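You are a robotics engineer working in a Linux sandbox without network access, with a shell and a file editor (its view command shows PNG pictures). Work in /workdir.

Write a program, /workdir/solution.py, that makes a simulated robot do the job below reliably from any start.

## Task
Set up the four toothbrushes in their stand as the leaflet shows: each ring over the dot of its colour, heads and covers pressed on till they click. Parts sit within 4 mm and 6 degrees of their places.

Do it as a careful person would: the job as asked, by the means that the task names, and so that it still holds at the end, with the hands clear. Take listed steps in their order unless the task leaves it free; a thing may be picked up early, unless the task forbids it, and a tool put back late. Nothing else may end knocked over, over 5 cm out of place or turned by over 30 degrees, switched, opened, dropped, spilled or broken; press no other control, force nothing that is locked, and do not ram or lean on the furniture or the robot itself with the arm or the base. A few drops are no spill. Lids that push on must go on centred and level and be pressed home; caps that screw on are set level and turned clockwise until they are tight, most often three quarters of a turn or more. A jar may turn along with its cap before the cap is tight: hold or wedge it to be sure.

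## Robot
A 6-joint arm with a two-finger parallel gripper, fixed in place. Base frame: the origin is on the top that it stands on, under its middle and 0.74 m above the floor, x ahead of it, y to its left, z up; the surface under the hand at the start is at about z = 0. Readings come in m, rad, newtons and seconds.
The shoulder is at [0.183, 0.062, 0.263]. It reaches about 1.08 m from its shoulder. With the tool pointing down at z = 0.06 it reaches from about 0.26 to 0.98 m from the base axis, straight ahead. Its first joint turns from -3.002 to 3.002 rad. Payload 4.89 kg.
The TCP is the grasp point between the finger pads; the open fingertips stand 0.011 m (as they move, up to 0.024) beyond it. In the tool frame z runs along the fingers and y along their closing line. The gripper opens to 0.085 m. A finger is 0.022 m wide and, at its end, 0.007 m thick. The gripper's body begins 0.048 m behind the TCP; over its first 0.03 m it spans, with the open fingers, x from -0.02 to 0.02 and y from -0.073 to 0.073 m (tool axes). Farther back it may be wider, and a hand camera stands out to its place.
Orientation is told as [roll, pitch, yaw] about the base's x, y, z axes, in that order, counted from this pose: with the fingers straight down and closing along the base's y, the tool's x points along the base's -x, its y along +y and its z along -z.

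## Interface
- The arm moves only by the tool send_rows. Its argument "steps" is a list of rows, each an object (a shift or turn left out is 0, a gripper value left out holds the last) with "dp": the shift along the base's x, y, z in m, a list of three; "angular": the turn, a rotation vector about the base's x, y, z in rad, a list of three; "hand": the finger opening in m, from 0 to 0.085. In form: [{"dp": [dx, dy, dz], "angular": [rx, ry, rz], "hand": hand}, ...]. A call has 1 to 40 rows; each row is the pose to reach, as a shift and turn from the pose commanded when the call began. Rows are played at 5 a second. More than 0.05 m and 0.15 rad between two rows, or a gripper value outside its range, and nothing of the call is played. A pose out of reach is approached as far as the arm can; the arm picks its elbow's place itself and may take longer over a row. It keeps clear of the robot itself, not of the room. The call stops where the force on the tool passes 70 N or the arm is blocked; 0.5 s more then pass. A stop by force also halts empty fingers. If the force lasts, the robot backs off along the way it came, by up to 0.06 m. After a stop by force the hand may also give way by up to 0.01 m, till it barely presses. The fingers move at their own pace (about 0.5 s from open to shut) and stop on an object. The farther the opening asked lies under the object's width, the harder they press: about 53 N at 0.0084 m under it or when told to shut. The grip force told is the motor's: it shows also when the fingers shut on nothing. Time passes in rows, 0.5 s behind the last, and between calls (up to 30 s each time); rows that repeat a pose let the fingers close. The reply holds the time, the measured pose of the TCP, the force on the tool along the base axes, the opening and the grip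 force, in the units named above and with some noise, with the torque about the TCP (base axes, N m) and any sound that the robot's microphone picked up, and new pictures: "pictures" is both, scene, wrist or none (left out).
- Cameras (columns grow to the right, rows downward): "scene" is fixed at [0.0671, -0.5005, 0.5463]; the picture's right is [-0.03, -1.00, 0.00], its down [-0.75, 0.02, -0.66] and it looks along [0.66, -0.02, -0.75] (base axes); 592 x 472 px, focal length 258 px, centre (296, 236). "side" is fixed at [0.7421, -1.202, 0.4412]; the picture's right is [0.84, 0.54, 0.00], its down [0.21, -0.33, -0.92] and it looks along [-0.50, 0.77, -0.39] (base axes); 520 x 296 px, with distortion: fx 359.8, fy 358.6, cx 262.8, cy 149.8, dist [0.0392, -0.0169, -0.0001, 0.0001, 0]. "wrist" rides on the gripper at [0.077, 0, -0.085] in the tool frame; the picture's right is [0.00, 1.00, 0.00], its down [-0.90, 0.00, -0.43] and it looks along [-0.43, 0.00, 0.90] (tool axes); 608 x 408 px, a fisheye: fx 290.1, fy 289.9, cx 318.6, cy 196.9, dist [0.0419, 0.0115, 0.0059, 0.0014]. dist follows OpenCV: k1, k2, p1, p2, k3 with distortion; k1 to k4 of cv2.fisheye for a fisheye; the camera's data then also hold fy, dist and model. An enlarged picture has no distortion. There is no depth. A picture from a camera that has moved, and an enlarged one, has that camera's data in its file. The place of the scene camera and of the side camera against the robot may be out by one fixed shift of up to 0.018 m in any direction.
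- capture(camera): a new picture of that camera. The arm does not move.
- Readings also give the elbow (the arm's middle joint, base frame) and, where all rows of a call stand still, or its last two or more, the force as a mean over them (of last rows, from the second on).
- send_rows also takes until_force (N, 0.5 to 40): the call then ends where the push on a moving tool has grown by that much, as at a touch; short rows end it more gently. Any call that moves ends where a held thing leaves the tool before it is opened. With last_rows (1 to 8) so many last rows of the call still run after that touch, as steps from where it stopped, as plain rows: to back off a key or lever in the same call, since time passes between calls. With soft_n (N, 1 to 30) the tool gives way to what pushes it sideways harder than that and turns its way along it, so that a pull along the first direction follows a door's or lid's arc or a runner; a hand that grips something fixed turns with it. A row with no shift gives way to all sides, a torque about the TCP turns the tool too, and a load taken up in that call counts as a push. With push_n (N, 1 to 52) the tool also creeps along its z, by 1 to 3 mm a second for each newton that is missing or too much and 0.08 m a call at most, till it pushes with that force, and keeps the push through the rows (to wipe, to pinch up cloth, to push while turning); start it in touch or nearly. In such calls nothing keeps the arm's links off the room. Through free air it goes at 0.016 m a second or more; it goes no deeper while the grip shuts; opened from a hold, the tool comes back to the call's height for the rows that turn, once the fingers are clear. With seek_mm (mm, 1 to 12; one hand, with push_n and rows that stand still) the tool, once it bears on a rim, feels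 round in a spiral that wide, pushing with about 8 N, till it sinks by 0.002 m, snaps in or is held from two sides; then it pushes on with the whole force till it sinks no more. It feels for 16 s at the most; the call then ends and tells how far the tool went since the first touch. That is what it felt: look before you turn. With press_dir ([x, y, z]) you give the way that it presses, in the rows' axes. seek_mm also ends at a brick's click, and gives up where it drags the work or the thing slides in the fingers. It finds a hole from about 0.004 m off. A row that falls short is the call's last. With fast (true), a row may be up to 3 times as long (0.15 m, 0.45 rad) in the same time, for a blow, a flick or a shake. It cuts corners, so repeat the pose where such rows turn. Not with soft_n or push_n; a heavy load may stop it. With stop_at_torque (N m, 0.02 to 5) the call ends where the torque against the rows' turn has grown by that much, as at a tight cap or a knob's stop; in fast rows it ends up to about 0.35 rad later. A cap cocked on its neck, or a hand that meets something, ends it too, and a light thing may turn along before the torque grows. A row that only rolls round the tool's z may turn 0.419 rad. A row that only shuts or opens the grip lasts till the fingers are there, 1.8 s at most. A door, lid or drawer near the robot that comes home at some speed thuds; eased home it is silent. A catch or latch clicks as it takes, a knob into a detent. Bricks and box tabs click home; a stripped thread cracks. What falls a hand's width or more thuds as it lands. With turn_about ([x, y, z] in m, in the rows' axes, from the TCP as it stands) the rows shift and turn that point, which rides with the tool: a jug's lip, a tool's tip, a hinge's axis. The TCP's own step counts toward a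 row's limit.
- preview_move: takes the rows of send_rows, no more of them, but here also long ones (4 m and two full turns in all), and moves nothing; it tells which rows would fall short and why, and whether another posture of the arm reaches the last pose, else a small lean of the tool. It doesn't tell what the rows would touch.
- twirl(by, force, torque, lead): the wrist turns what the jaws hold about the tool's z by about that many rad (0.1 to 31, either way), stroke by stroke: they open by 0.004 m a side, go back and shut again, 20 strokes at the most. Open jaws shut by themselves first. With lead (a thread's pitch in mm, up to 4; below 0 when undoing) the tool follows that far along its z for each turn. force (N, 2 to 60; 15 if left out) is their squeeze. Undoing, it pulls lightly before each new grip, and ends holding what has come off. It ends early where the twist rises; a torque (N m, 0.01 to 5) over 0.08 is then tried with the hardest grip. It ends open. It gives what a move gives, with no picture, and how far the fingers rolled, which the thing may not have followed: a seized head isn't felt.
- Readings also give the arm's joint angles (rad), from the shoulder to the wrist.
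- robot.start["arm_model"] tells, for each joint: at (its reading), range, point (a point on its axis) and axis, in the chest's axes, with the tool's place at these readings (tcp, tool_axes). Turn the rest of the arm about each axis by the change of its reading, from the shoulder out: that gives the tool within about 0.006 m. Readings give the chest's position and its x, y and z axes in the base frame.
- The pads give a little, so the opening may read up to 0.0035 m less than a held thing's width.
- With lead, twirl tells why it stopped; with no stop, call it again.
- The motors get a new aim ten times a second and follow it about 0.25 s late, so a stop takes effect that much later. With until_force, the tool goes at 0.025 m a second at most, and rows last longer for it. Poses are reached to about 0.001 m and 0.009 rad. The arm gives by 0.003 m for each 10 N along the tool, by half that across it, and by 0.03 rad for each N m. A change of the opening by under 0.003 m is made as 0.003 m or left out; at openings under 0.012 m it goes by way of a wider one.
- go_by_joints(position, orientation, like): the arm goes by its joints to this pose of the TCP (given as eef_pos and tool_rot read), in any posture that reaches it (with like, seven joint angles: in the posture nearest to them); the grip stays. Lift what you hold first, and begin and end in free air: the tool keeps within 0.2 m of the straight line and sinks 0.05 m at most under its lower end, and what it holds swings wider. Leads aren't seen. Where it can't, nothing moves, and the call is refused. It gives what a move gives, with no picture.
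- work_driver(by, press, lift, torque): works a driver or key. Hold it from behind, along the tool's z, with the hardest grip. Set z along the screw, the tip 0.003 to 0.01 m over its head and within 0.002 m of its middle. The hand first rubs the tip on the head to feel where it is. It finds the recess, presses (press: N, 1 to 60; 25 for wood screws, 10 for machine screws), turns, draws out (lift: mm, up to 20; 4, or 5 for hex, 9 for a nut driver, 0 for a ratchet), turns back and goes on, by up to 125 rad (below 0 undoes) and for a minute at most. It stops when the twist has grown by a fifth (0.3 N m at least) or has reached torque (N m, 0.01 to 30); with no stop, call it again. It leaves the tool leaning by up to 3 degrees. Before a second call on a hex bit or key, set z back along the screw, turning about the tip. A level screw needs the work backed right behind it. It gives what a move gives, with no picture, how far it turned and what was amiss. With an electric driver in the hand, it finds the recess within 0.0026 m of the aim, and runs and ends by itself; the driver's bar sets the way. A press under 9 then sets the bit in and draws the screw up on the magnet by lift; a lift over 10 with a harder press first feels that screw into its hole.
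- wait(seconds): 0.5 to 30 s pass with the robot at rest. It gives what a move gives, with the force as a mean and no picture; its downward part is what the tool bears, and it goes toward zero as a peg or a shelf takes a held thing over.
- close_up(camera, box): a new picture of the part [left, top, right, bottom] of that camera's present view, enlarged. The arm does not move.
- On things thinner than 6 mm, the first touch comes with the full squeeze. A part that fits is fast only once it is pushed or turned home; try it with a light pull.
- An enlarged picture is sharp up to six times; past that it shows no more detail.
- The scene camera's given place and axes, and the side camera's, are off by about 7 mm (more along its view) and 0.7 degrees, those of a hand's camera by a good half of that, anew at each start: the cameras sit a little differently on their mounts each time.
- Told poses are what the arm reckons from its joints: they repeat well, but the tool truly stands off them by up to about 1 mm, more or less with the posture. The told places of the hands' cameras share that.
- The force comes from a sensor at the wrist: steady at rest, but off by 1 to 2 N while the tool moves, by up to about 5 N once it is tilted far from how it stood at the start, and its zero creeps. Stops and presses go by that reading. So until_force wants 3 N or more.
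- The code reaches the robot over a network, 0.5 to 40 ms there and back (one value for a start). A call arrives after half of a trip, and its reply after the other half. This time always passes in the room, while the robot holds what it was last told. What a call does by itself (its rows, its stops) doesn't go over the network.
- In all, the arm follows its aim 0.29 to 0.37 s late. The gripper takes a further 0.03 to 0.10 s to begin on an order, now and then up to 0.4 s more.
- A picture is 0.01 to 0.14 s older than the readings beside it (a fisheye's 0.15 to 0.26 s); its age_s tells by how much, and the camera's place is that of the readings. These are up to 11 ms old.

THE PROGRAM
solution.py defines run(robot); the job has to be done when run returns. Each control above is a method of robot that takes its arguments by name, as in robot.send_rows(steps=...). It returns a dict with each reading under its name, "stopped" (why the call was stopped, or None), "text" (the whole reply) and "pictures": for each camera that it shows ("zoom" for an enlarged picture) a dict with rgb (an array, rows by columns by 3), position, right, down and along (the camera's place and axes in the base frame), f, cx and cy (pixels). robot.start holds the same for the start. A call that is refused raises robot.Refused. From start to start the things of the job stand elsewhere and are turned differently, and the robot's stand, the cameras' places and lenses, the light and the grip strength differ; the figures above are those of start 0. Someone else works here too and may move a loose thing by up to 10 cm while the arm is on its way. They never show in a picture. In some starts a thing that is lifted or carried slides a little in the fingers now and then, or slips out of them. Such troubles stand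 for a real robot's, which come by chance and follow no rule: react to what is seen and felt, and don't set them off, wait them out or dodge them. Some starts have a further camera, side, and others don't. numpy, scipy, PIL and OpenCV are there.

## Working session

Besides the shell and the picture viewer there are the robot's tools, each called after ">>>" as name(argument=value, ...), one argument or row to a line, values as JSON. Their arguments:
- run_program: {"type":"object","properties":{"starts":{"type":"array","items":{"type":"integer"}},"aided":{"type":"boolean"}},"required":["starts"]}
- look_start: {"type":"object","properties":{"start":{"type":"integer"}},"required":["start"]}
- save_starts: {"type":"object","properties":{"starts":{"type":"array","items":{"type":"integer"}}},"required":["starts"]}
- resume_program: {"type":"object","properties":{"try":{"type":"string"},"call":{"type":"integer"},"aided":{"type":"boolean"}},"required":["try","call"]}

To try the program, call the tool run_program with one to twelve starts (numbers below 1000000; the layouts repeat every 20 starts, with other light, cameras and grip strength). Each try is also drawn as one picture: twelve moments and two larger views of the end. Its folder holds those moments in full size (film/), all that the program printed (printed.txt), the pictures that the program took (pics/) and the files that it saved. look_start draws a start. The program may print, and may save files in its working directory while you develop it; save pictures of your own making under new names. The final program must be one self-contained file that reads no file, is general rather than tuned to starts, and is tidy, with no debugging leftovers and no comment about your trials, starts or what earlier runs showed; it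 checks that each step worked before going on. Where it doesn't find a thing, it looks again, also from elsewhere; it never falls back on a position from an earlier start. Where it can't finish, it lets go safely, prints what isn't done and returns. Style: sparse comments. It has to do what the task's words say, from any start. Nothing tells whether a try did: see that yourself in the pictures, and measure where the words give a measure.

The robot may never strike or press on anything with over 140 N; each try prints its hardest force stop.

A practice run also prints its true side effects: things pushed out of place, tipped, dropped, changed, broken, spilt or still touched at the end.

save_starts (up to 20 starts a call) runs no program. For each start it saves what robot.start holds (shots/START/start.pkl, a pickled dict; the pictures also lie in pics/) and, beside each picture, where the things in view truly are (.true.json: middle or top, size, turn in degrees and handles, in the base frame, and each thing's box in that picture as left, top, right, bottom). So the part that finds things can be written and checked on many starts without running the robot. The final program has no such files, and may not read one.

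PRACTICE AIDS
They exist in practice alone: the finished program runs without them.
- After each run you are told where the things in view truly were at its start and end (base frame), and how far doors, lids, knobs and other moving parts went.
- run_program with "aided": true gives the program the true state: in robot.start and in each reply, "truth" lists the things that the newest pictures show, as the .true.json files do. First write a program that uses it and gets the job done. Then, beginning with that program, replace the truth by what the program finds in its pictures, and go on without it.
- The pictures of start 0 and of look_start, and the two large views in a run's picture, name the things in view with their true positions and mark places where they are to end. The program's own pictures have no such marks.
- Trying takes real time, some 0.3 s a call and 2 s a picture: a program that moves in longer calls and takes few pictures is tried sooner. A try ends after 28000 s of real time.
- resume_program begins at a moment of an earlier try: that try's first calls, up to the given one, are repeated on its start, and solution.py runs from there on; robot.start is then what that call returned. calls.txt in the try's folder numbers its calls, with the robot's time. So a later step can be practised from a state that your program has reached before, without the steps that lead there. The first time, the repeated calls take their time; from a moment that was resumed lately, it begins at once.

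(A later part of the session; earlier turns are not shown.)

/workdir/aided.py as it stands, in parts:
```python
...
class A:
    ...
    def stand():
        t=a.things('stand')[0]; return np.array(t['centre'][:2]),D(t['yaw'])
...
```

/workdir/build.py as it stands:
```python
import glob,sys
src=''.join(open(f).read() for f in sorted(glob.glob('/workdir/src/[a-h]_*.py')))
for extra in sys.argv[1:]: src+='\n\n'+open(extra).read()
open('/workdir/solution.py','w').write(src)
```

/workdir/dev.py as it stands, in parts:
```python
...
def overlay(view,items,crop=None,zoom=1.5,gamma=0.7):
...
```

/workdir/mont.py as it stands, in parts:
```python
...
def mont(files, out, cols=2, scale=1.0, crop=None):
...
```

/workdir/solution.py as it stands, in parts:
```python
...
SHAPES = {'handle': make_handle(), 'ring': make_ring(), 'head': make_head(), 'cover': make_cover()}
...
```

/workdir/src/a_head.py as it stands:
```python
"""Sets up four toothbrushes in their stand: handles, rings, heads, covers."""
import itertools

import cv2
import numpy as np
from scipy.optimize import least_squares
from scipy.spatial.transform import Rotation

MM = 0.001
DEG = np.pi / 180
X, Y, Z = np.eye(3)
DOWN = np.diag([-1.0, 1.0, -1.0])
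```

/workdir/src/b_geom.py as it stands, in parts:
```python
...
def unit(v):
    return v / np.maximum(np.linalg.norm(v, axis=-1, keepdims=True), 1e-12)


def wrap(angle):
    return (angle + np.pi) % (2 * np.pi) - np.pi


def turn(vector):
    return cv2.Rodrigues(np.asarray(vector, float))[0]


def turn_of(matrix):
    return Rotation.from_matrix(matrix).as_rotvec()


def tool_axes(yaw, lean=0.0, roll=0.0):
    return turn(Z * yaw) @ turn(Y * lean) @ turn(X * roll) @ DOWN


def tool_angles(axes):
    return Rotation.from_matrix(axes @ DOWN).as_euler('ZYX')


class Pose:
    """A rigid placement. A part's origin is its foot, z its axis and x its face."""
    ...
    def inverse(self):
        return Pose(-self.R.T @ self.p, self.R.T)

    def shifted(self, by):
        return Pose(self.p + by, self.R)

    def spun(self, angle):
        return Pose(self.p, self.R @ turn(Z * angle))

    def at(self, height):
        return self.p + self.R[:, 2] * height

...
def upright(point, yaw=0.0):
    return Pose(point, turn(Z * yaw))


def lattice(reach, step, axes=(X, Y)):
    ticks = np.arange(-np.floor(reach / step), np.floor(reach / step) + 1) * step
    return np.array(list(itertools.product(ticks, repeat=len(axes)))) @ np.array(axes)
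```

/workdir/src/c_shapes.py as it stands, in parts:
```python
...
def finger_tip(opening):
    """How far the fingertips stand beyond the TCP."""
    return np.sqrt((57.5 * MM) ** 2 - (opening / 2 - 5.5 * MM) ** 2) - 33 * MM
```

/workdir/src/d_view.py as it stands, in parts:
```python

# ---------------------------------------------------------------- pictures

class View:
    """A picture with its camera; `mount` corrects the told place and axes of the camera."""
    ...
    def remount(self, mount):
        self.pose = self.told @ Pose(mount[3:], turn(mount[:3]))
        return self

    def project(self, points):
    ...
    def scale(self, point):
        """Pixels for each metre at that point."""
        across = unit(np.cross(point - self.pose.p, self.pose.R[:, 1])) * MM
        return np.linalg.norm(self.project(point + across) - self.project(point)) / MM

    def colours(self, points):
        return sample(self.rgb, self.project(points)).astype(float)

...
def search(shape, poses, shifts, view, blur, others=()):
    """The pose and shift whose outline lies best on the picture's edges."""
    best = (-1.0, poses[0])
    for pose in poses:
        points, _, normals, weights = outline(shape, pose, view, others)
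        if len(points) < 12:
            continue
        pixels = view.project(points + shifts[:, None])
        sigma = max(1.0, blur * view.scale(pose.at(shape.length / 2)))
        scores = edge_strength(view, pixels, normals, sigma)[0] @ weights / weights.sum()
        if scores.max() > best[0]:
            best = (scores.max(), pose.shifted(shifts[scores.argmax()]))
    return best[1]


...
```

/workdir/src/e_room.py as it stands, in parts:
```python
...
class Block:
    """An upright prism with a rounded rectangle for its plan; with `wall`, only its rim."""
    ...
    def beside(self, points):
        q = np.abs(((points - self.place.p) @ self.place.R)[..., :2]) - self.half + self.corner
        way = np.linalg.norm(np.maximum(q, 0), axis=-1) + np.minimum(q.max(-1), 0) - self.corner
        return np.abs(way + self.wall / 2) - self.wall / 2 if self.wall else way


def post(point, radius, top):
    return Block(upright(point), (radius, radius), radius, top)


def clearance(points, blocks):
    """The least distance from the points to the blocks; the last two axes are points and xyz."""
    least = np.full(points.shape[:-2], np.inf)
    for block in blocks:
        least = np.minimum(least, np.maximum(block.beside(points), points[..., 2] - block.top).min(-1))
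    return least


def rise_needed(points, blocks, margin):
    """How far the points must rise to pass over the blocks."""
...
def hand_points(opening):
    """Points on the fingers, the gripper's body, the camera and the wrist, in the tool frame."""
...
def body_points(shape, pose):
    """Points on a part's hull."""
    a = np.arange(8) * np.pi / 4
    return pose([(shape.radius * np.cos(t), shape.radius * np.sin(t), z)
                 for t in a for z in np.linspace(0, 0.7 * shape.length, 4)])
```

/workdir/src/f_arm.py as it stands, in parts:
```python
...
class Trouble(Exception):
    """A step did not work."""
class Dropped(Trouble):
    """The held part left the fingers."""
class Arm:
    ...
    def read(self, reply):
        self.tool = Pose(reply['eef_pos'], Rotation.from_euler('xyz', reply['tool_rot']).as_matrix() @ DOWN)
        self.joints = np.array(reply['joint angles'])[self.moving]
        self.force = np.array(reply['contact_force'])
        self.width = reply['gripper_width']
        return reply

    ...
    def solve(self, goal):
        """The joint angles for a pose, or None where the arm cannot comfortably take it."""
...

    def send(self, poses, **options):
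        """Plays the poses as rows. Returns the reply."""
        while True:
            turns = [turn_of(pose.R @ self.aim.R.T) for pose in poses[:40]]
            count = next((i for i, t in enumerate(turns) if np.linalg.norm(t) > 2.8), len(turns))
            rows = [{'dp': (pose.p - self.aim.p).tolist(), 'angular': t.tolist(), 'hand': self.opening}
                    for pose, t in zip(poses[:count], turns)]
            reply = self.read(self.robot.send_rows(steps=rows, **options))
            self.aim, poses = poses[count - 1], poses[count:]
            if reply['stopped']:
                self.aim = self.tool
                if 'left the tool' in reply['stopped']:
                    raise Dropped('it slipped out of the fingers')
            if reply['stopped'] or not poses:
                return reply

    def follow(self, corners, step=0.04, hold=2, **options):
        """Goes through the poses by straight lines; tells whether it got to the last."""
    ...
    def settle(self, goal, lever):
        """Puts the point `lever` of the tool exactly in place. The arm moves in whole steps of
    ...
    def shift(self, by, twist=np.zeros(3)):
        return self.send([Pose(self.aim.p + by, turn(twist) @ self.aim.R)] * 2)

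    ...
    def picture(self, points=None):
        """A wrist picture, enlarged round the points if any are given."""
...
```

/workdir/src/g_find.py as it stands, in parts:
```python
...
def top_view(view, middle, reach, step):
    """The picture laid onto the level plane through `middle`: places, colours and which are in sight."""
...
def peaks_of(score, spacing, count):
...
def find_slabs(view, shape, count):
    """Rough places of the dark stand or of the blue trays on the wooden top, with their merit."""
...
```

View /workdir/v/a.png

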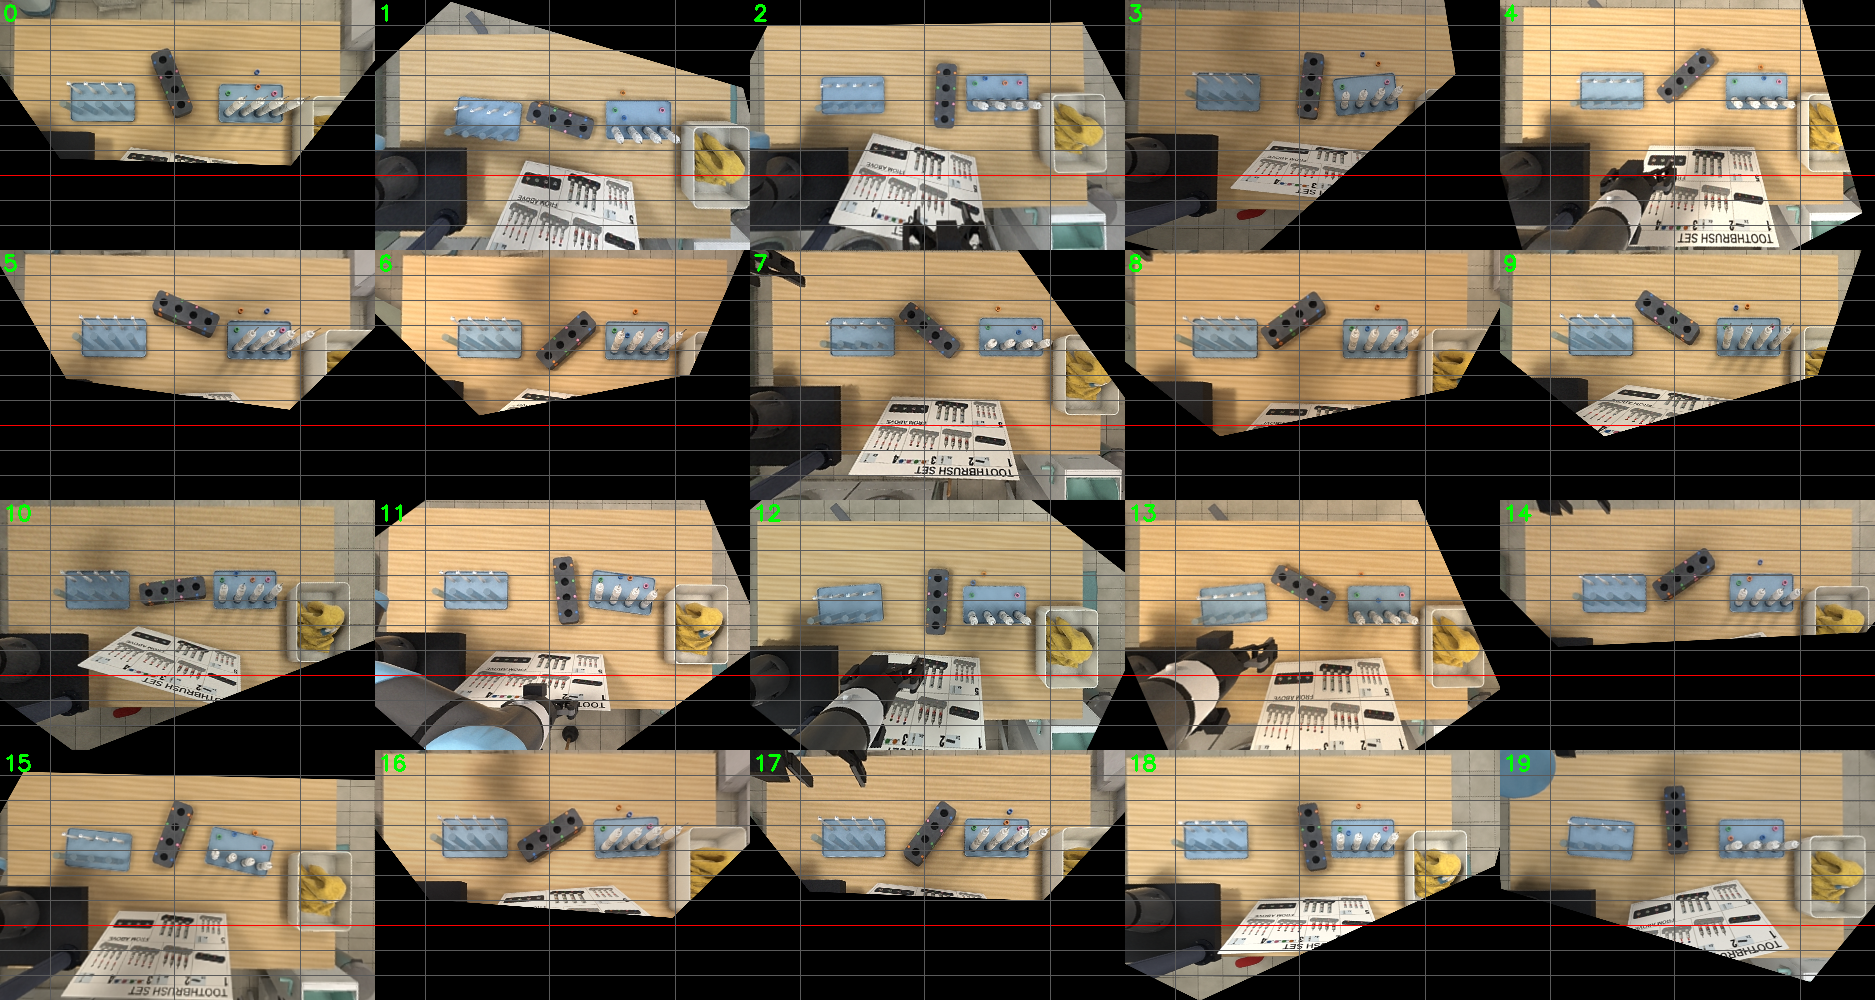

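```bash
cd /workdir && python3 - <<'EOF'
s=open('/workdir/src/d_view.py').read()
s=s.replace('''"""The pose and shift whose outline lies best on the picture's edges."""
    best = (-1.0, poses[0])''','''"""The pose and shift whose outline lies best on the picture's edges, and its score."""
    best = (0.0, poses[0])''')
s=s.replace("    return best[1]\n","    return best[1], best[0]\n")
open('/workdir/src/d_view.py','w').write(s)
EOF
cat >> src/g_find.py <<'EOF'


def fit_level(shape, guess, view, reach, swing, others=(), spread=(0.02, 0.02, 1e-4, 1e-4, 1e-4, 0.1)):
    """Fits the stand or a tray near the guess. Returns the pose and the share that fits."""
    poses = [guess.spun(a) for a in lattice(swing, 1.5 * DEG, [(1,)])[:, 0]]
    pose, _ = search(shape, poses, lattice(reach, 2 * MM), view, 1.2 * MM, others)
    return refine(shape, pose, [view], spread, others=others)


def tint(rgb):
    rgb = np.log(np.asarray(rgb, float) + 8)
    return rgb[..., ::2] - rgb[..., 1:2]


def read_dots(stand, view):
    """The stand's pose, facing the side that has blue on the left, and each hole's colour with its tint."""
    patch = lattice(2 * MM, MM)
    tints = tint(np.median(view.colours(stand(DOTS)[:, :, None] + patch).reshape(4, -1, 3), axis=1))
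    grey = tint(np.median(view.colours(stand(DOTS * (0.7, 0.65, 1)).reshape(-1, 1, 3) + patch), axis=(0, 1)))
    likeness = {name: unit(tints - grey) @ unit(tint(rgb)) for name, rgb in COLOURS.items()}
    order = max(itertools.permutations(COLOURS), key=lambda names: sum(likeness[n][i] for i, n in enumerate(names)))
    if min(likeness[n][i] for i, n in enumerate(order)) < 0.7:
        return stand, None
    dots = list(zip(order, tints))
    return (stand, dict(dots)) if order.index('blue') < 2 else (stand.spun(np.pi), dict(dots[::-1]))


def calibrate(sightings, stand):
    """The wrist camera's mount and the stand's pose from (view, pixels of the dots) seen from all round."""
    def placed(x):
        return stand.shifted(x[6:9]).spun(x[9])

    def misses(x):
        dots = placed(x)(DOTS.reshape(-1, 3))
        return np.hstack([(view.remount(x[:6]).project(dots) - pixels).ravel() / view.scale(stand.p) / MM
                          for view, pixels in sightings] + [x[:6] / 0.1])

    fit = least_squares(misses, np.zeros(10), loss='soft_l1', f_scale=0.3, x_scale=MM)
    return fit.x[:6], placed(fit.x), np.sqrt(np.mean(fit.fun ** 2)) * MM


def ring_blobs(view, middle, reach, colour):
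    """Places that show a ring of that tint, the likeliest first."""
    places, rgb, seen = top_view(view, middle * (1, 1, 0) + Z * 0.01, reach, MM)
    along, across = np.moveaxis(tint(rgb) @ np.array([unit(colour), unit(colour)[::-1] * (1, -1)]).T, -1, 0)
    alike = np.clip(along / np.linalg.norm(colour), 0, 1.1) ** 2 * np.exp(-(across / 0.25) ** 2) * seen
    r = np.hypot(*np.mgrid[-20:21, -20:21])
    inner, outer = ((mask / mask.sum()).astype(np.float32) for mask in ((r > 4) & (r < 9), (r > 13) & (r < 20)))
    score = cv2.filter2D(alike.astype(np.float32), -1, inner - 1.2 * outer)
    return [places[at] for at in peaks_of(score, 15, 4) if score[at] > 0.15]
EOF
cat > src/h_job.py <<'EOF'


# ---------------------------------------------------------------- the job

@dataclass(frozen=True)
class Kind:
    """How a part is held and put on. Heights are in m above its foot, `seat` and `gate` above the handle's."""
    width: float
    opening: float
    squeeze: float
    low: float
    high: float
    seat: float
    gate: float
    tiers: tuple
    faced: bool = False
    clicks: bool = False


KINDS = {
    'handle': Kind(0.0267, 0.040, 0.018, 0.086, 0.112, 0.0, 0.028, ((0.0135, 0.118), (0.0055, 0.147)), faced=True),
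    'ring': Kind(0.0184, 0.028, 0.012, 0.0012, 0.009, 0.118, 0.1272, ((0.0092, 0.009),)),
    'head': Kind(0.013, 0.024, 0.0, 0.008, 0.023, 0.129, 0.147, ((0.009, 0.066),), faced=True, clicks=True),
    'cover': Kind(0.0255, 0.040, 0.017, 0.052, 0.084, 0.112, 0.195, ((0.013, 0.0865),), clicks=True),
}


class Part:
    def __init__(self, name, pose, colour=None):
        self.name, self.pose, self.colour = name, pose, colour
        self.kind, self.shape = KINDS[name], SHAPES[name]
        self.place, self.done = None, False

    def blocks(self):
        return [post(self.pose.p, radius, self.pose.p[2] + top) for radius, top in self.kind.tiers]

    def ends(self, pose=None):
        box = [(x, y, z) for x in (-1, 1) for y in (-1, 1) for z in (0, 1)]
        return (pose or self.pose)(np.array(box) * (self.shape.radius, self.shape.radius, self.shape.length))


class Job:
    def __init__(self, robot):
        self.robot, self.arm = robot, Arm(robot)
        self.stand, self.dots = None, None
        self.trays, self.fixtures, self.parts = [], [], []
        self.held, self.in_hand = None, None

    # moving about

    def blocks(self, but=None):
        found = [Block(self.stand, STAND_HALF, 0.01, STAND.length)] if self.stand else []
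        for part in self.parts:
            if part is not self.held and part is not but and part.pose:
                found += part.blocks()
        return found + self.fixtures

    def others(self, but=None):
        """What may hide a thing from the camera."""
        return [(part.shape, self.arm.tool @ self.in_hand if part is self.held else part.pose)
                for part in self.parts if part is not but and part.pose]

    def route(self, goal, joints):
        """Poses from here to the goal, high enough over all that is known, turning where the arm has room."""
        arm = self.arm
        start, end = tool_angles(arm.tool.R), tool_angles(goal.R)
        swing = joints[0] - joints[5] - arm.joints[0] + arm.joints[5]
        end[0] = start[0] + swing + wrap(end[0] - start[0] - swing)
        line = np.linspace(arm.tool.p, goal.p, 101)
        radius = np.linalg.norm((line - arm.pivots[0])[:, :2], axis=1)
        turned = np.cumsum(np.clip(np.minimum(radius - 0.3, 0.84 - radius), 1e-3, 0.04))
        turned = (turned - turned[0]) / (turned[-1] - turned[0])
        effort = np.r_[0, np.cumsum(np.maximum(np.linalg.norm(line[1] - line[0]) / 0.035,
                                               np.diff(turned) * np.abs(end - start).sum() / 0.13) + 1e-6)]
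        marks = np.interp(np.linspace(0, effort[-1], int(effort[-1]) + 2), effort, np.linspace(0, 1, 101))
        poses = [Pose(arm.tool.p + (goal.p - arm.tool.p) * t,
                      tool_axes(*(start + (end - start) * np.interp(t, np.linspace(0, 1, 101), turned))))
                 for t in marks]
        hull = hand_points(arm.opening)
        if self.held:
            hull = np.vstack([hull, body_points(self.held.shape, self.in_hand)])
        rise = rise_needed(np.array([pose(hull) for pose in poses]), self.blocks(), 0.018)
        heights = np.array([pose.p[2] for pose in poses]) + np.maximum(rise + (0.02 if self.held else 0.011), 0)
        needed = np.pad(np.where(rise > -0.03, heights, 0), 2, 'edge')
        heights = np.maximum(heights, np.lib.stride_tricks.sliding_window_view(needed, 5).max(1))
        heights = np.minimum(np.maximum.accumulate(heights), np.maximum.accumulate(heights[::-1])[::-1])
        poses = [Pose([*pose.p[:2], z], pose.R) for pose, z in zip(poses, heights)]
        return poses[:1] * (2 if heights[0] > arm.tool.p[2] + 0.002 else 0) + poses[1:] + [poses[-1], goal]

    def travel(self, goal):
        joints = self.arm.solve(goal)
        if joints is not None:
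            for _ in range(3):
                if self.arm.follow(self.route(goal, joints), step=0.045, hold=1):
                    return
        raise Trouble('the arm could not get there')

    def viewpoint(self, point, distance, yaw, lean):
        eye = Pose((0, 0, 0), tool_axes(yaw, lean)) @ self.arm.eye_in_tool
        return Pose(point - distance * eye.R[:, 2] - eye.p, tool_axes(yaw, lean))

    def look_at(self, point, distance, yaw=None, lean=25 * DEG):
        """Points the wrist camera at the place, from as near that direction as the arm allows."""
        yaw = tool_angles(self.arm.tool.R)[0] if yaw is None else yaw
        for off, tip in sorted(itertools.product(np.arange(-6, 6) * np.pi / 6, (0, -0.4, 0.3, -0.7)),
                               key=lambda c: abs(c[0]) + 3 * abs(c[1])):
            goal = self.viewpoint(point, distance, yaw + off, lean + tip)
            if clearance(goal(hand_points(self.arm.opening)), self.blocks()) > 0.015 and self.arm.reaches(goal):
                return self.travel(goal)
        raise Trouble('the arm could not look there')

    # taking stock

    def fixed_views(self):
        return [View(self.robot.capture(camera=name)['pictures'][name])
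                for name in ('scene', 'side') if name in self.robot.start['pictures']]

    def guesses(self, shape):
        """Rough places of the stand or the trays: first from the start's pictures, then from new ones."""
        for _, pose in find_slabs(View(self.robot.start['pictures']['scene']), shape, 1 if shape is STAND else 2):
            yield pose
        for views in (lambda: [self.arm.picture()], self.fixed_views):
            found = [slab for view in views() for slab in find_slabs(view, shape, 3)]
            yield from (pose for merit, pose in sorted(found, key=lambda slab: -slab[0]) if merit > 0.45)

    def survey(self):
        scene = View(self.robot.start['pictures']['scene'])
        self.fence([pose for _, pose in find_slabs(scene, TRAY, 2)])
        self.find_stand()
        self.calibrate()
        self.find_trays()

    def fence(self, trays):
        """Until their contents are known, trays count as tall. The leaflet stands behind them."""
        self.fixtures = [Block(tray, TRAY_HALF + 0.02, 0.01, 0.155) for tray in trays]
        back = min([tray.p[0] - TRAY_HALF[0] for tray in trays], default=self.arm.tool.p[0]) - 0.13
        self.fixtures.append(Block(upright((back - 0.3, -0.6, 0)), (0.3, 0.3), 0.01, 0.295))

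    def find_stand(self):
        for guess in self.guesses(STAND):
            self.look_at(guess.at(STAND.length), 0.3, self.arm.easy_yaw(guess.p))
            view = self.arm.picture()
            near = [pose for _, pose in find_slabs(view, STAND, 1)]
            for start in near + [guess]:
                pose, share = fit_level(STAND, start, view, 0.024, 6 * DEG)
                pose, dots = read_dots(pose, view)
                if share > 0.4 and dots:
                    self.stand, self.dots = pose, dots
                    return
        raise Trouble('the stand was not found')

    def calibrate(self):
        """Looks at the stand's dots from several sides to learn how the wrist camera really sits."""
        arm, sightings = self.arm, []
        middle = arm.easy_yaw(self.stand.p)
        for off, lean, distance in ((0, 0, 0.22), (100, 10, 0.24), (50, 45, 0.26), (-50, -12, 0.27), (-110, 25, 0.26)):
            self.look_at(self.stand.at(STAND.length), distance, middle + off * DEG, lean * DEG)
            view = arm.picture(self.stand(DOTS.reshape(-1, 3) * (1.5, 1.2, 1)))
            pose, share = fit_level(STAND, self.stand, view, 0.016, 3 * DEG, spread=(0.02, 0.02, 0.02, 0.05, 0.05, 0.1))
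            pose, share = refine(STAND, pose, [view], (0.02, 0.02, 0.02, 0.05, 0.05, 0.1))
            if share > 0.5:
                sightings.append((view, view.project(pose(DOTS.reshape(-1, 3)))))
        if len(sightings) < 4:
            raise Trouble('the stand\'s dots were not seen well enough')
        arm.mount, self.stand, _ = calibrate(sightings, self.stand)

    def find_trays(self):
        found = {}
        for guess in self.guesses(TRAY):
            if any(np.linalg.norm(guess.p - tray.p) < 0.12 for tray in found.values()):
                continue
            self.look_at(guess.p, 0.34, 0.0)
            view = self.arm.picture()
            near = [pose for _, pose in find_slabs(view, TRAY, 2) if np.linalg.norm(pose.p - guess.p) < 0.12]
            tray, share = max((fit_level(TRAY, start, view, 0.02, 4.5 * DEG) for start in near + [guess]),
                              key=lambda fit: fit[1])
            if share < 0.25:
                continue
            scores = [(sum(search(SHAPES[name], [side @ upright(slot)], lattice(2 * MM, MM), view, MM)[1] for slot in row),
                       name, side) for name, row in (('handle', BACK_ROW), ('head', FRONT_ROW))
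                      for side in (tray, tray.spun(np.pi))]
            _, name, side = max(scores, key=lambda score: score[0])
            found[name] = side
            if len(found) == 2:
                break
        else:
            raise Trouble('the two trays were not found')
        self.trays = [found['handle'], found['head']]
        self.parts = [Part(name, tray @ upright(slot)) for name, tray, row in
                      (('handle', self.trays[0], BACK_ROW), ('head', self.trays[1], FRONT_ROW),
                       ('cover', self.trays[1], BACK_ROW)) for slot in row]
        self.parts += [Part('ring', None, colour) for colour in self.dots]
        self.furnish()

    def furnish(self):
        """The trays with their cups and pegs, the leaflet behind them and the tub at the end of the row."""
        self.fence(self.trays)
        self.fixtures = self.fixtures[-1:]
        for tray in self.trays:
            self.fixtures += [Block(tray, TRAY_HALF, 0.014, TRAY_FLOOR), Block(tray, TRAY_HALF, 0.014, TRAY_RIM, 3 * MM)]
        self.fixtures += [post(self.trays[0](slot), 0.017, CUP_TOP) for slot in BACK_ROW]
        self.fixtures += [post(self.trays[1](slot), 0.003, 0.02) for slot in FRONT_ROW]
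        outward = np.sign(self.trays[0].inverse()(self.trays[1].p)[1]) * -Y
        self.fixtures.append(Block(self.trays[0] @ upright(outward * 0.29 - X * 0.1), (0.16, 0.13), 0.01, 0.1))

    def floor(self, point):
        inside = [Block(tray, TRAY_HALF, 0.014, 0).beside(point) < 0 for tray in self.trays]
        return TRAY_FLOOR if any(inside) else 0.0

    def find_rings(self):
        middle = self.trays[0]((0.06, 0, 0))
        self.look_at(middle, 0.3, 0.0)
        view = self.arm.picture()
        for ring in self.parts:
            if ring.name == 'ring' and ring.place is None:
                blobs = ring_blobs(view, middle, 0.25, self.dots[ring.colour])
                if blobs:
                    ring.pose = upright([*blobs[0][:2], self.floor(blobs[0])], self.trays[0].yaw)

    def locate(self, part):
        """Looks closely at a standing part and corrects its pose; tells whether it is there."""
        view = self.arm.picture(np.vstack([part.ends() + 0.008 * way for way in (X, -X, Y, -Y)]))
        spins = np.arange(-30, 31, 10) * DEG if part.kind.faced else [0]
        pose, _ = search(part.shape, [part.pose.spun(a) for a in spins], lattice(8 * MM, 0.7 * MM), view, 0.5 * MM,
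                         self.others(part))
        spread = (0.01, 0.01, 1e-4, 1e-4, 1e-4, 0.3 if part.kind.faced else 1e-4)
        pose, share = refine(part.shape, pose, [view], spread, others=self.others(part))
        if share > 0.2:
            part.pose = pose
        return share > 0.2

    # taking a part

    def home(self, part, place):
        return self.stand @ upright(HOLES[place] + Z * part.kind.seat)

    def room(self, tools, part, pose):
        """The clearance of the open hand at each of the tool poses, taken round the part at that pose."""
        near = [block for block in self.blocks(part) if block.top > pose.p[2] + part.kind.low - MM
                and block.beside(pose.p) < 0.2 and (block.beside(pose.p) > 0 or block.top > pose.at(part.kind.high)[2])]
        hand = hand_points(part.kind.opening)
        return clearance(np.array([tool(hand) for tool in tools]), near)

    def rise(self, part):
        return max(0.04, part.shape.length - part.kind.low + 0.014)

    def plan_grip(self, part, goal):
        """The best way to hold the part, as the tool's pose in the part's frame."""
        kind, tip = part.kind, finger_tip(part.kind.width)
        line = np.linspace(kind.low, kind.high, 12)[:, None] * Z
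        grips, costs = [], []
        for azimuth, lean, offset in itertools.product(np.arange(24) * 15 * DEG, np.array([0, 12, -12, 22, -22, 32, -32]) * DEG,
                                                       np.arange(-12, 13, 3) * MM):
            axes = tool_axes(azimuth, lean)
            grip = Pose(turn(Z * azimuth)[:, 0] * offset + Z * (kind.low + 0.011 * abs(np.sin(lean))) - axes[:, 2] * tip, axes)
            x, _, z = grip.inverse()(line).T
            touch = (np.abs(x) < 0.0085) & (z < tip + 1e-6) & (z > tip - 0.036)
            on_button = part.name == 'handle' and abs(np.sin(azimuth)) > 0.75
            if touch.mean() > 0.55 and not on_button:
                grips.append(grip)
                costs.append(abs(lean) * 6 + 4 * (1 - touch.mean()) + 250 * abs(x[touch].mean())
                             + (2 if kind.faced else 0.3) * np.cos(azimuth))
        room = self.room([part.pose @ grip for grip in grips], part, part.pose)
        if kind.faced:
            room = np.minimum(room, self.room([goal @ grip for grip in grips], part, goal))
        costs = np.array(costs) + (np.maximum(0.008 - room, 0) / 0.0025) ** 2
        for i in np.argsort(costs):
            tool = part.pose @ grips[i]
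            there = [goal.shifted(Z * z) @ grips[i] for z in (0, 0.06)] if kind.faced else []
            if room[i] > 0.5 * MM and self.arm.reaches(*there, tool.shifted(Z * self.rise(part)), tool):
                return grips[i]
        raise Trouble('there is no way to take hold of it')

    def pick(self, part, goal):
        arm, kind = self.arm, part.kind
        arm.opening = kind.opening
        for _ in range(3):
            grip, before = self.plan_grip(part, goal), part.pose
            self.travel((part.pose @ grip).shifted(Z * self.rise(part)))
            if not self.locate(part):
                raise Trouble('it is not where it was')
            if np.linalg.norm(part.pose.p - before.p) < 0.003 and abs(wrap(part.pose.yaw - before.yaw)) < 0.15:
                break
        tool = part.pose @ grip
        arm.follow([tool.shifted(Z * self.rise(part))], hold=0)
        if not arm.follow([tool], step=0.005, hold=1, until_force=5):
            raise Trouble('the fingers met something on the way down')
        arm.grip(kind.squeeze)
        if abs(arm.width - kind.width) > 0.003:
            raise Trouble('the fingers did not close on it')
        self.held, self.in_hand = part, arm.tool.inverse() @ part.pose
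        self.in_hand.p[1] = 0

    # putting it on

    def turned_freely(self, part, goal):
        """A round part may go on turned any way: the way with most room, the camera in front."""
        goals = [goal.spun(a) for a in np.arange(24) * 15 * DEG]
        tools = [pose @ self.in_hand.inverse() for pose in goals]
        costs = (np.maximum(0.012 - self.room(tools, part, goal), 0) / 0.003) ** 2
        costs = costs + [np.cos(tool_angles(tool.R)[0] - self.stand.yaw) for tool in tools]
        for i in np.argsort(costs):
            if self.arm.reaches(tools[i].shifted(Z * (part.kind.gate - part.kind.seat + 0.03)), tools[i]):
                return goals[i]
        raise Trouble('its place is out of reach')

    def see_held(self, view):
        """Measures how the part now sits in the fingers; tells by how much its foot and face have moved."""
        part, tool = self.held, self.arm.tool
        before = tool @ self.in_hand
        pads = tool((0, 0, 0.012))
        tilts = [turn(tool.R[:, 1] * a * DEG) for a in (0, 3, -3, 7, -7)]
        poses = [Pose(pads + R @ (before.p - pads), R @ before.R) for R in tilts]
        frame = np.array([np.cross(tool.R[:, 1], before.R[:, 2]), tool.R[:, 1], before.R[:, 2]]).T
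        shifts = (lattice(0.004, 0.7 * MM, [frame[:, 0]])[:, None] + lattice(0.012, 0.7 * MM, [frame[:, 2]])).reshape(-1, 3)
        pose, _ = search(part.shape, poses, shifts, view, 0.5 * MM)
        if part.kind.faced:
            pose, _ = search(part.shape, [pose.spun(a) for a in np.arange(-48, 49, 4) * DEG],
                             lattice(MM, 0.5 * MM, frame.T), view, 0.3 * MM)
        pose, share = refine(part.shape, pose, [view], (0.002, 0.001, 0.003, 0.01, 0.03, 0.2 if part.kind.faced else 1e-4),
                             frame=frame)
        self.in_hand = tool.inverse() @ pose
        return np.linalg.norm(pose.p - before.p) + 0.03 * np.linalg.norm(turn_of(pose.R @ before.R.T))

    def member(self, name, place):
        return next(part for part in self.parts if part.name == name and part.place == place)

    def see_target(self, part, place, view):
        """Where the part's way in truly is, as a shift from where it should be."""
        if part.name == 'handle':
            pose, share = fit_level(STAND, self.stand, view, 0.006, 1.5 * DEG, self.others())
            if share < 0.4:
                raise Trouble('the stand is not where it was')
            self.stand = pose
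            return np.zeros(3)
        handle = self.member('handle', place)
        others = self.others(handle)
        pose, _ = search(handle.shape, [handle.pose], lattice(4 * MM, 0.5 * MM), view, 0.4 * MM, others)
        handle.pose, share = refine(handle.shape, pose, [view], (0.002, 0.002, 1e-4, 0.003, 0.003, 0.05), others=others)
        if share < 0.2:
            raise Trouble('the handle is not where it was')
        return (handle.pose.at(part.kind.gate) - self.home(handle, place).p) * (1, 1, 0)

    def put(self, part, place):
        arm, kind = self.arm, part.kind
        depth = kind.gate - kind.seat
        goal = self.home(part, place)
        spin = 0 if kind.faced else self.turned_freely(part, goal).yaw - goal.yaw
        for _ in range(3):
            goal = self.home(part, place).spun(spin)
            self.travel(goal.shifted(Z * (depth + 0.028)) @ self.in_hand.inverse())
            below = self.stand(DOTS[place]) if part.name == 'handle' else part.ends(goal.shifted(-0.015 * Z))
            view = arm.picture(np.vstack([part.ends(arm.tool @ self.in_hand), below]))
            moved = self.see_held(view)
            off = self.see_target(part, place, view)
            if moved < 0.003:
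                break
        goal = self.home(part, place).spun(spin).shifted(off)
        self.enter(part, goal, depth)
        if kind.clicks:
            self.press(goal)
        self.release(part, place)

    def height(self, goal):
        return (self.arm.tool @ self.in_hand).p[2] - goal.p[2]

    def enter(self, part, goal, depth):
        """Lowers the part through its way in, feeling round for it where it meets an edge."""
        arm, to_tool = self.arm, self.in_hand.inverse()
        circle = [np.array([np.cos(a), np.sin(a), 0]) for a in np.arange(6) * np.pi / 3]
        for off in [np.zeros(3)] + [r * MM * way for r in (1, 2) for way in circle]:
            above = goal.shifted(off + Z * (depth + 2 * MM)) @ to_tool
            arm.follow([above], step=0.02, hold=1)
            arm.settle(above, self.in_hand.p)
            free = arm.force[2]
            arm.shift(-6 * MM * Z)
            if arm.force[2] - free < 3:
                last = 0.008 if part.kind.clicks else -0.002
                arm.follow([arm.tool.shifted(Z * (last - self.height(goal)))], step=0.003, hold=1, until_force=5)
                if self.height(goal) < last + 0.0045:
                    return
            arm.follow([above], step=0.02, hold=0)
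        raise Trouble('it would not go in')

    def press(self, goal):
        arm, free = self.arm, self.arm.force[2]
        clicked = False
        while not clicked and arm.force[2] - free < 55 and self.height(goal) > -0.008:
            clicked = bool(arm.shift(-2 * MM * Z).get('heard'))
        arm.send([Pose([*arm.aim.p[:2], arm.tool.p[2]], arm.aim.R)] * 2)
        return clicked

    def release(self, part, place):
        arm = self.arm
        part.pose, part.place = self.home(part, place), place
        self.held = None
        arm.grip(part.kind.opening)
        arm.follow([arm.tool.shifted(Z * self.rise(part))], step=0.02, hold=1)
        self.locate(part)

    def work(self):
        self.survey()
        for name in KINDS:
            if name == 'ring':
                self.find_rings()
            for place, colour in enumerate(self.dots):
                free = [part for part in self.parts if part.name == name and part.place is None and part.colour in (None, colour)]
                part = min(free, key=lambda part: np.linalg.norm(part.pose.p - self.stand.p))
                self.pick(part, self.home(part, place))
                self.put(part, place)
                part.done = True


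def run(robot):
    Job(robot).work()
EOF
python3 - <<'EOF'
s=open('/workdir/src/a_head.py').read()
s=s.replace("import itertools\n","import itertools\nfrom dataclasses import dataclass\n")
open('/workdir/src/a_head.py','w').write(s)
s=open('/workdir/src/f_arm.py').read()
s=s.replace('''    def send(self''','''    def easy_yaw(self, point):
        """The yaw that leaves the last joint in the middle of its range there."""
        return np.arctan2(*(point - self.pivots[0])[1::-1]) - 0.2

    def reaches(self, *poses):
        """Whether the arm can take all the poses; near its own base the robot is asked about the last."""
        if any(self.solve(pose) is None for pose in poses):
            return False
        goal = poses[-1]
        if np.linalg.norm((goal.p - self.pivots[0])[:2]) > 0.33:
            return True
        rows = [{'dp': (pose.p - self.aim.p).tolist(), 'angular': turn_of(pose.R @ self.aim.R.T).tolist()} for pose in poses[-2:]]
        return 'fall short' not in self.robot.preview_move(steps=rows)['text']

    def send(self''')
s=s.replace('''            self.aim, poses = poses[count - 1], poses[count:]
            if reply['stopped']:
                self.aim = self.tool
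                if 'left the tool' in reply['stopped']:
                    raise Dropped('it slipped out of the fingers')
            if reply['stopped'] or not poses:
                return reply''','''            self.aim, poses = poses[count - 1], poses[count:]
            if reply['stopped'] or (poses and np.linalg.norm(self.aim.p - self.tool.p) > 0.01):
                self.aim, poses = self.tool, []
            if 'left the tool' in (reply['stopped'] or ''):
                raise Dropped('it slipped out of the fingers')
            if not poses:
                return reply''')
open('/workdir/src/f_arm.py','w').write(s)
EOF
cat > dbg.py <<'EOF'
# ---- development wrapper: records calls, pictures and fits
import pickle as _pk, time as _tm, traceback as _tb
np.set_printoptions(precision=1,suppress=True,linewidth=220)
_L=[]; _S=dict(truth=None,t=0,n=0,job=None,depth=0,cpu=_tm.process_time())
_F=open('trace.txt','w')
def _say(*a): print('%3d'%_S['n'],' '*_S['depth'],*a,file=_F); _F.flush()
def _show(p): return '%s yaw %.1f tilt %.1f'%(p.p*1000,p.yaw/DEG,p.tilt/DEG) if p else None
class _Robot:
    def __init__(s,r): s.r=r; s.start=r.start; _S['truth']=r.start.get('truth')
    def __getattr__(s,n):
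        def f(**k):
            r=getattr(s.r,n)(**k); _S['n']+=1
            if r.get('truth'): _S['truth']=r['truth']
            if n=='send_rows':
                _say('.',len(k['steps']),'rows',np.array(r['eef_pos'])*1000,'F',np.array(r['contact_force']),'w %.1f'%(r['gripper_width']*1000),r.get('heard') or '',(r['stopped'] or '')[:70])
            if n in('capture','close_up'):
                pic=list(r['pictures'].values())[0]; j=_S['job']
                _L.append(dict(pic={a:b for a,b in pic.items() if a!='rgb'},png=cv2.imencode('.jpg',pic['rgb'][...,::-1],[1,97,cv2.IMWRITE_JPEG_SAMPLING_FACTOR,cv2.IMWRITE_JPEG_SAMPLING_FACTOR_444])[1].tobytes(),n=_S['n'],truth=_S['truth'],camera=k['camera'],fits=[],mount=j.arm.mount,tool=(j.arm.tool.p,j.arm.tool.R),width=j.arm.width,held=j.held and (j.held.name,j.in_hand.p.copy(),j.in_hand.R)))
                _say('picture',len(_L)-1)
            return r
        return f
_refine=refine
def refine(shape,pose,views,spread,*a,**k):
    out=_refine(shape,pose,views,spread,*a,**k)
    name=next(n for n,s in {**SHAPES,'stand':STAND,'tray':TRAY}.items() if s is shape)
    mid=out[0].at(shape.length/2); T=[t for t in _S['truth'] or [] if name in t['name']]; extra=''
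    if T:
        t=min(T,key=lambda t:np.linalg.norm(t['centre']-mid)); extra='| err %s yaw %.1f (tilt %s)'%((mid-t['centre'])*1000,wrap(out[0].yaw+np.pi/2-t['yaw']*DEG)/DEG,t['tilt'])
    _say('fit',name,_show(out[0]),'share %.2f'%out[1],extra)
    if _L: _L[-1]['fits'].append((name,out[0].p,out[0].R,out[1]))
    return out
_calibrate=calibrate
def calibrate(*a):
    out=_calibrate(*a); _say('mount',out[0][:3]/DEG,out[0][3:]*1000,_show(out[1]),'rms %.2f'%(out[2]*1000)); return out
def _brief(x):
    if isinstance(x,Part): return (x.colour or '')+x.name
    if isinstance(x,Pose): return _show(x)
    if isinstance(x,View): return ''
    if isinstance(x,float): return '%.4f'%x
    if isinstance(x,np.ndarray): return x*1000
    return x
def _trace(name):
    f=getattr(Job,name)
    def g(s,*a,**k):
        _S['job']=s; _say('>',name,*[_brief(x) for x in a if not isinstance(x,Pose)]); _S['depth']+=1
        try:
            out=f(s,*a,**k)
            if name=='plan_grip': _say('= grip',out.p*1000,tool_angles(out.R)/DEG)
            elif out is not None: _say('=',_brief(out))
            return out
        except Trouble as e:
            _say('!',repr(e)); raise
        finally: _S['depth']-=1
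    setattr(Job,name,g)
for _n,_f in list(vars(Job).items()):
    if callable(_f) and _n not in ('__init__','blocks','others','route','travel','viewpoint','look_at','guesses','fence','furnish','floor','home','room','rise','member','height','fixed_views') and not _n.startswith('_'): _trace(_n)
_run=run
def run(robot):
    t=_tm.time()
    try: _run(_Robot(robot))
    except Exception: print(_tb.format_exc()[-700:]); _say(_tb.format_exc())
    finally:
        _pk.dump(_L,open('log.pkl','wb')); print('real %.0f s, cpu %.0f s, pictures %d'%(_tm.time()-t,_tm.process_time()-_S['cpu'],len(_L)))
EOF
cat >> dev.py <<'EOF'
ALL={**SHAPES,'stand':STAND,'tray':TRAY}
def load(run):
    L=pickle.load(open(glob.glob(f'/workdir/runs/{run}*/log.pkl')[0],'rb'))
    return L
def view_of(l,mount=None):
    pic=dict(l['pic'],rgb=cv2.imdecode(np.frombuffer(l['png'],np.uint8),1)[...,::-1])
    if l['camera']!='wrist': return View(pic)
    return View(pic,l['mount'] if mount is None else mount,Pose(*l['tool']),l['width'])
def sheet(run,ids,cols=3,size=608,marks=True,out='/workdir/v/a.png',crop=False):
    L=load(run); ims=[]
    for i in ids:
        v=view_of(L[i]); items=[(ALL[n],Pose(p,R)) for n,p,R,q in L[i]['fits']] if marks else []
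        im=overlay(v,items,size if crop and items else None,zoom=size/608); cv2.putText(im,str(i),(3,20),0,0.7,(0,255,0),2); ims.append(im)
    mont(ims,out,cols)
EOF
python3 build.py dbg.py && python3 -c "import solution"; rm -f trace.txt
```

```text
(no output)
```

>>> run_program(
  starts=[0],
  aided=true,
)

```text
start 0: the program ran to its end; ended at 205 s after 101 calls; force stops 0; side effects: none; picture: runs/013_start0/film.png
truly, at the start (base frame, m): toothbrush stand middle [0.351, -0.481, 0.018], turned -157.0 degrees; toothbrush handle middle [0.247, -0.88, 0.078], turned 90.0 degrees; blue marker ring middle [0.409, -0.815, 0.004], turned 111.0 degrees; toothbrush handle middle [0.247, -0.82, 0.078], turned 90.0 degrees; pink marker ring middle [0.323, -0.88, 0.008], turned 90.0 degrees; toothbrush handle middle [0.247, -0.76, 0.078], turned 90.0 degrees; green marker ring middle [0.323, -0.7, 0.008], turned 90.0 degrees; toothbrush handle middle [0.247, -0.7, 0.078], turned 90.0 degrees; orange marker ring middle [0.348, -0.815, 0.008], turned -17.0 degrees; sonic brush head middle [0.324, -0.3, 0.037], turned 90.0 degrees; travel cover middle [0.247, -0.3, 0.047], turned 90.0 degrees; sonic brush head middle [0.324, -0.24, 0.037], turned 90.0 degrees; travel cover middle [0.247, -0.24, 0.047], turned 90.0 degrees; sonic brush head middle [0.324, -0.18, 0.037], turned 90.0 degrees; travel cover middle [0.247, -0.18, 0.047], turned 90.0 degrees; sonic brush head middle [0.324, -0.12, 0.037], turned 90.0 degrees
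truly, at the end (base frame, m): toothbrush stand middle [0.351, -0.481, 0.018], turned -157.0 degrees; toothbrush handle middle [0.269, -0.516, 0.082], turned 50.0 degrees; blue marker ring middle [0.409, -0.815, 0.004], turned 111.0 degrees; toothbrush handle middle [0.323, -0.492, 0.082], turned -160.0 degrees; pink marker ring middle [0.323, -0.88, 0.008], turned 90.0 degrees; toothbrush handle middle [0.379, -0.469, 0.082], turned -161.0 degrees; green marker ring middle [0.323, -0.7, 0.008], turned 90.0 degrees; toothbrush handle middle [0.435, -0.446, 0.082], turned -158.0 degrees; orange marker ring middle [0.347, -0.815, 0.008], turned -17.0 degrees; sonic brush head middle [0.324, -0.3, 0.037], turned 90.0 degrees; travel cover middle [0.247, -0.3, 0.047], turned 90.0 degrees; sonic brush head middle [0.324, -0.24, 0.037], turned 90.0 degrees; travel cover middle [0.247, -0.24, 0.047], turned 90.0 degrees; sonic brush head middle [0.324, -0.18, 0.037], turned 90.0 degrees; travel cover middle [0.247, -0.18, 0.047], turned 90.0 degrees; sonic brush head middle [0.324, -0.12, 0.037], turned 90.0 degrees
run
    try: _run(_Robot(robot))
         ~~~~^^^^^^^^^^^^^^^
  File "solution.py", line 1104, in run
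    Job(robot).work()
    ~~~~~~~~~~~~~~~^^
  File "solution.py", line 1153, in g
    out=f(s,*a,**k)
  File "solution.py", line 1098, in work
    self.pick(part, self.home(part, place))
    ~~~~~~~~~^^^^^^^^^^^^^^^^^^^^^^^^^^^^^^
  File "solution.py", line 1153, in g
    out=f(s,*a,**k)
  File "solution.py", line 968, in pick
    self.travel((part.pose @ grip).shifted(Z * self.rise(part)))
    ~~~~~~~~~~~^^^^^^^^^^^^^^^^^^^^^^^^^^^^^^^^^^^^^^^^^^^^^^^^^
  File "solution.py", line 785, in travel
    raise Trouble('the arm could not get there')
<run_path>.Trouble: the arm could not get there

real 204 s, cpu 22 s, pictures 33
```

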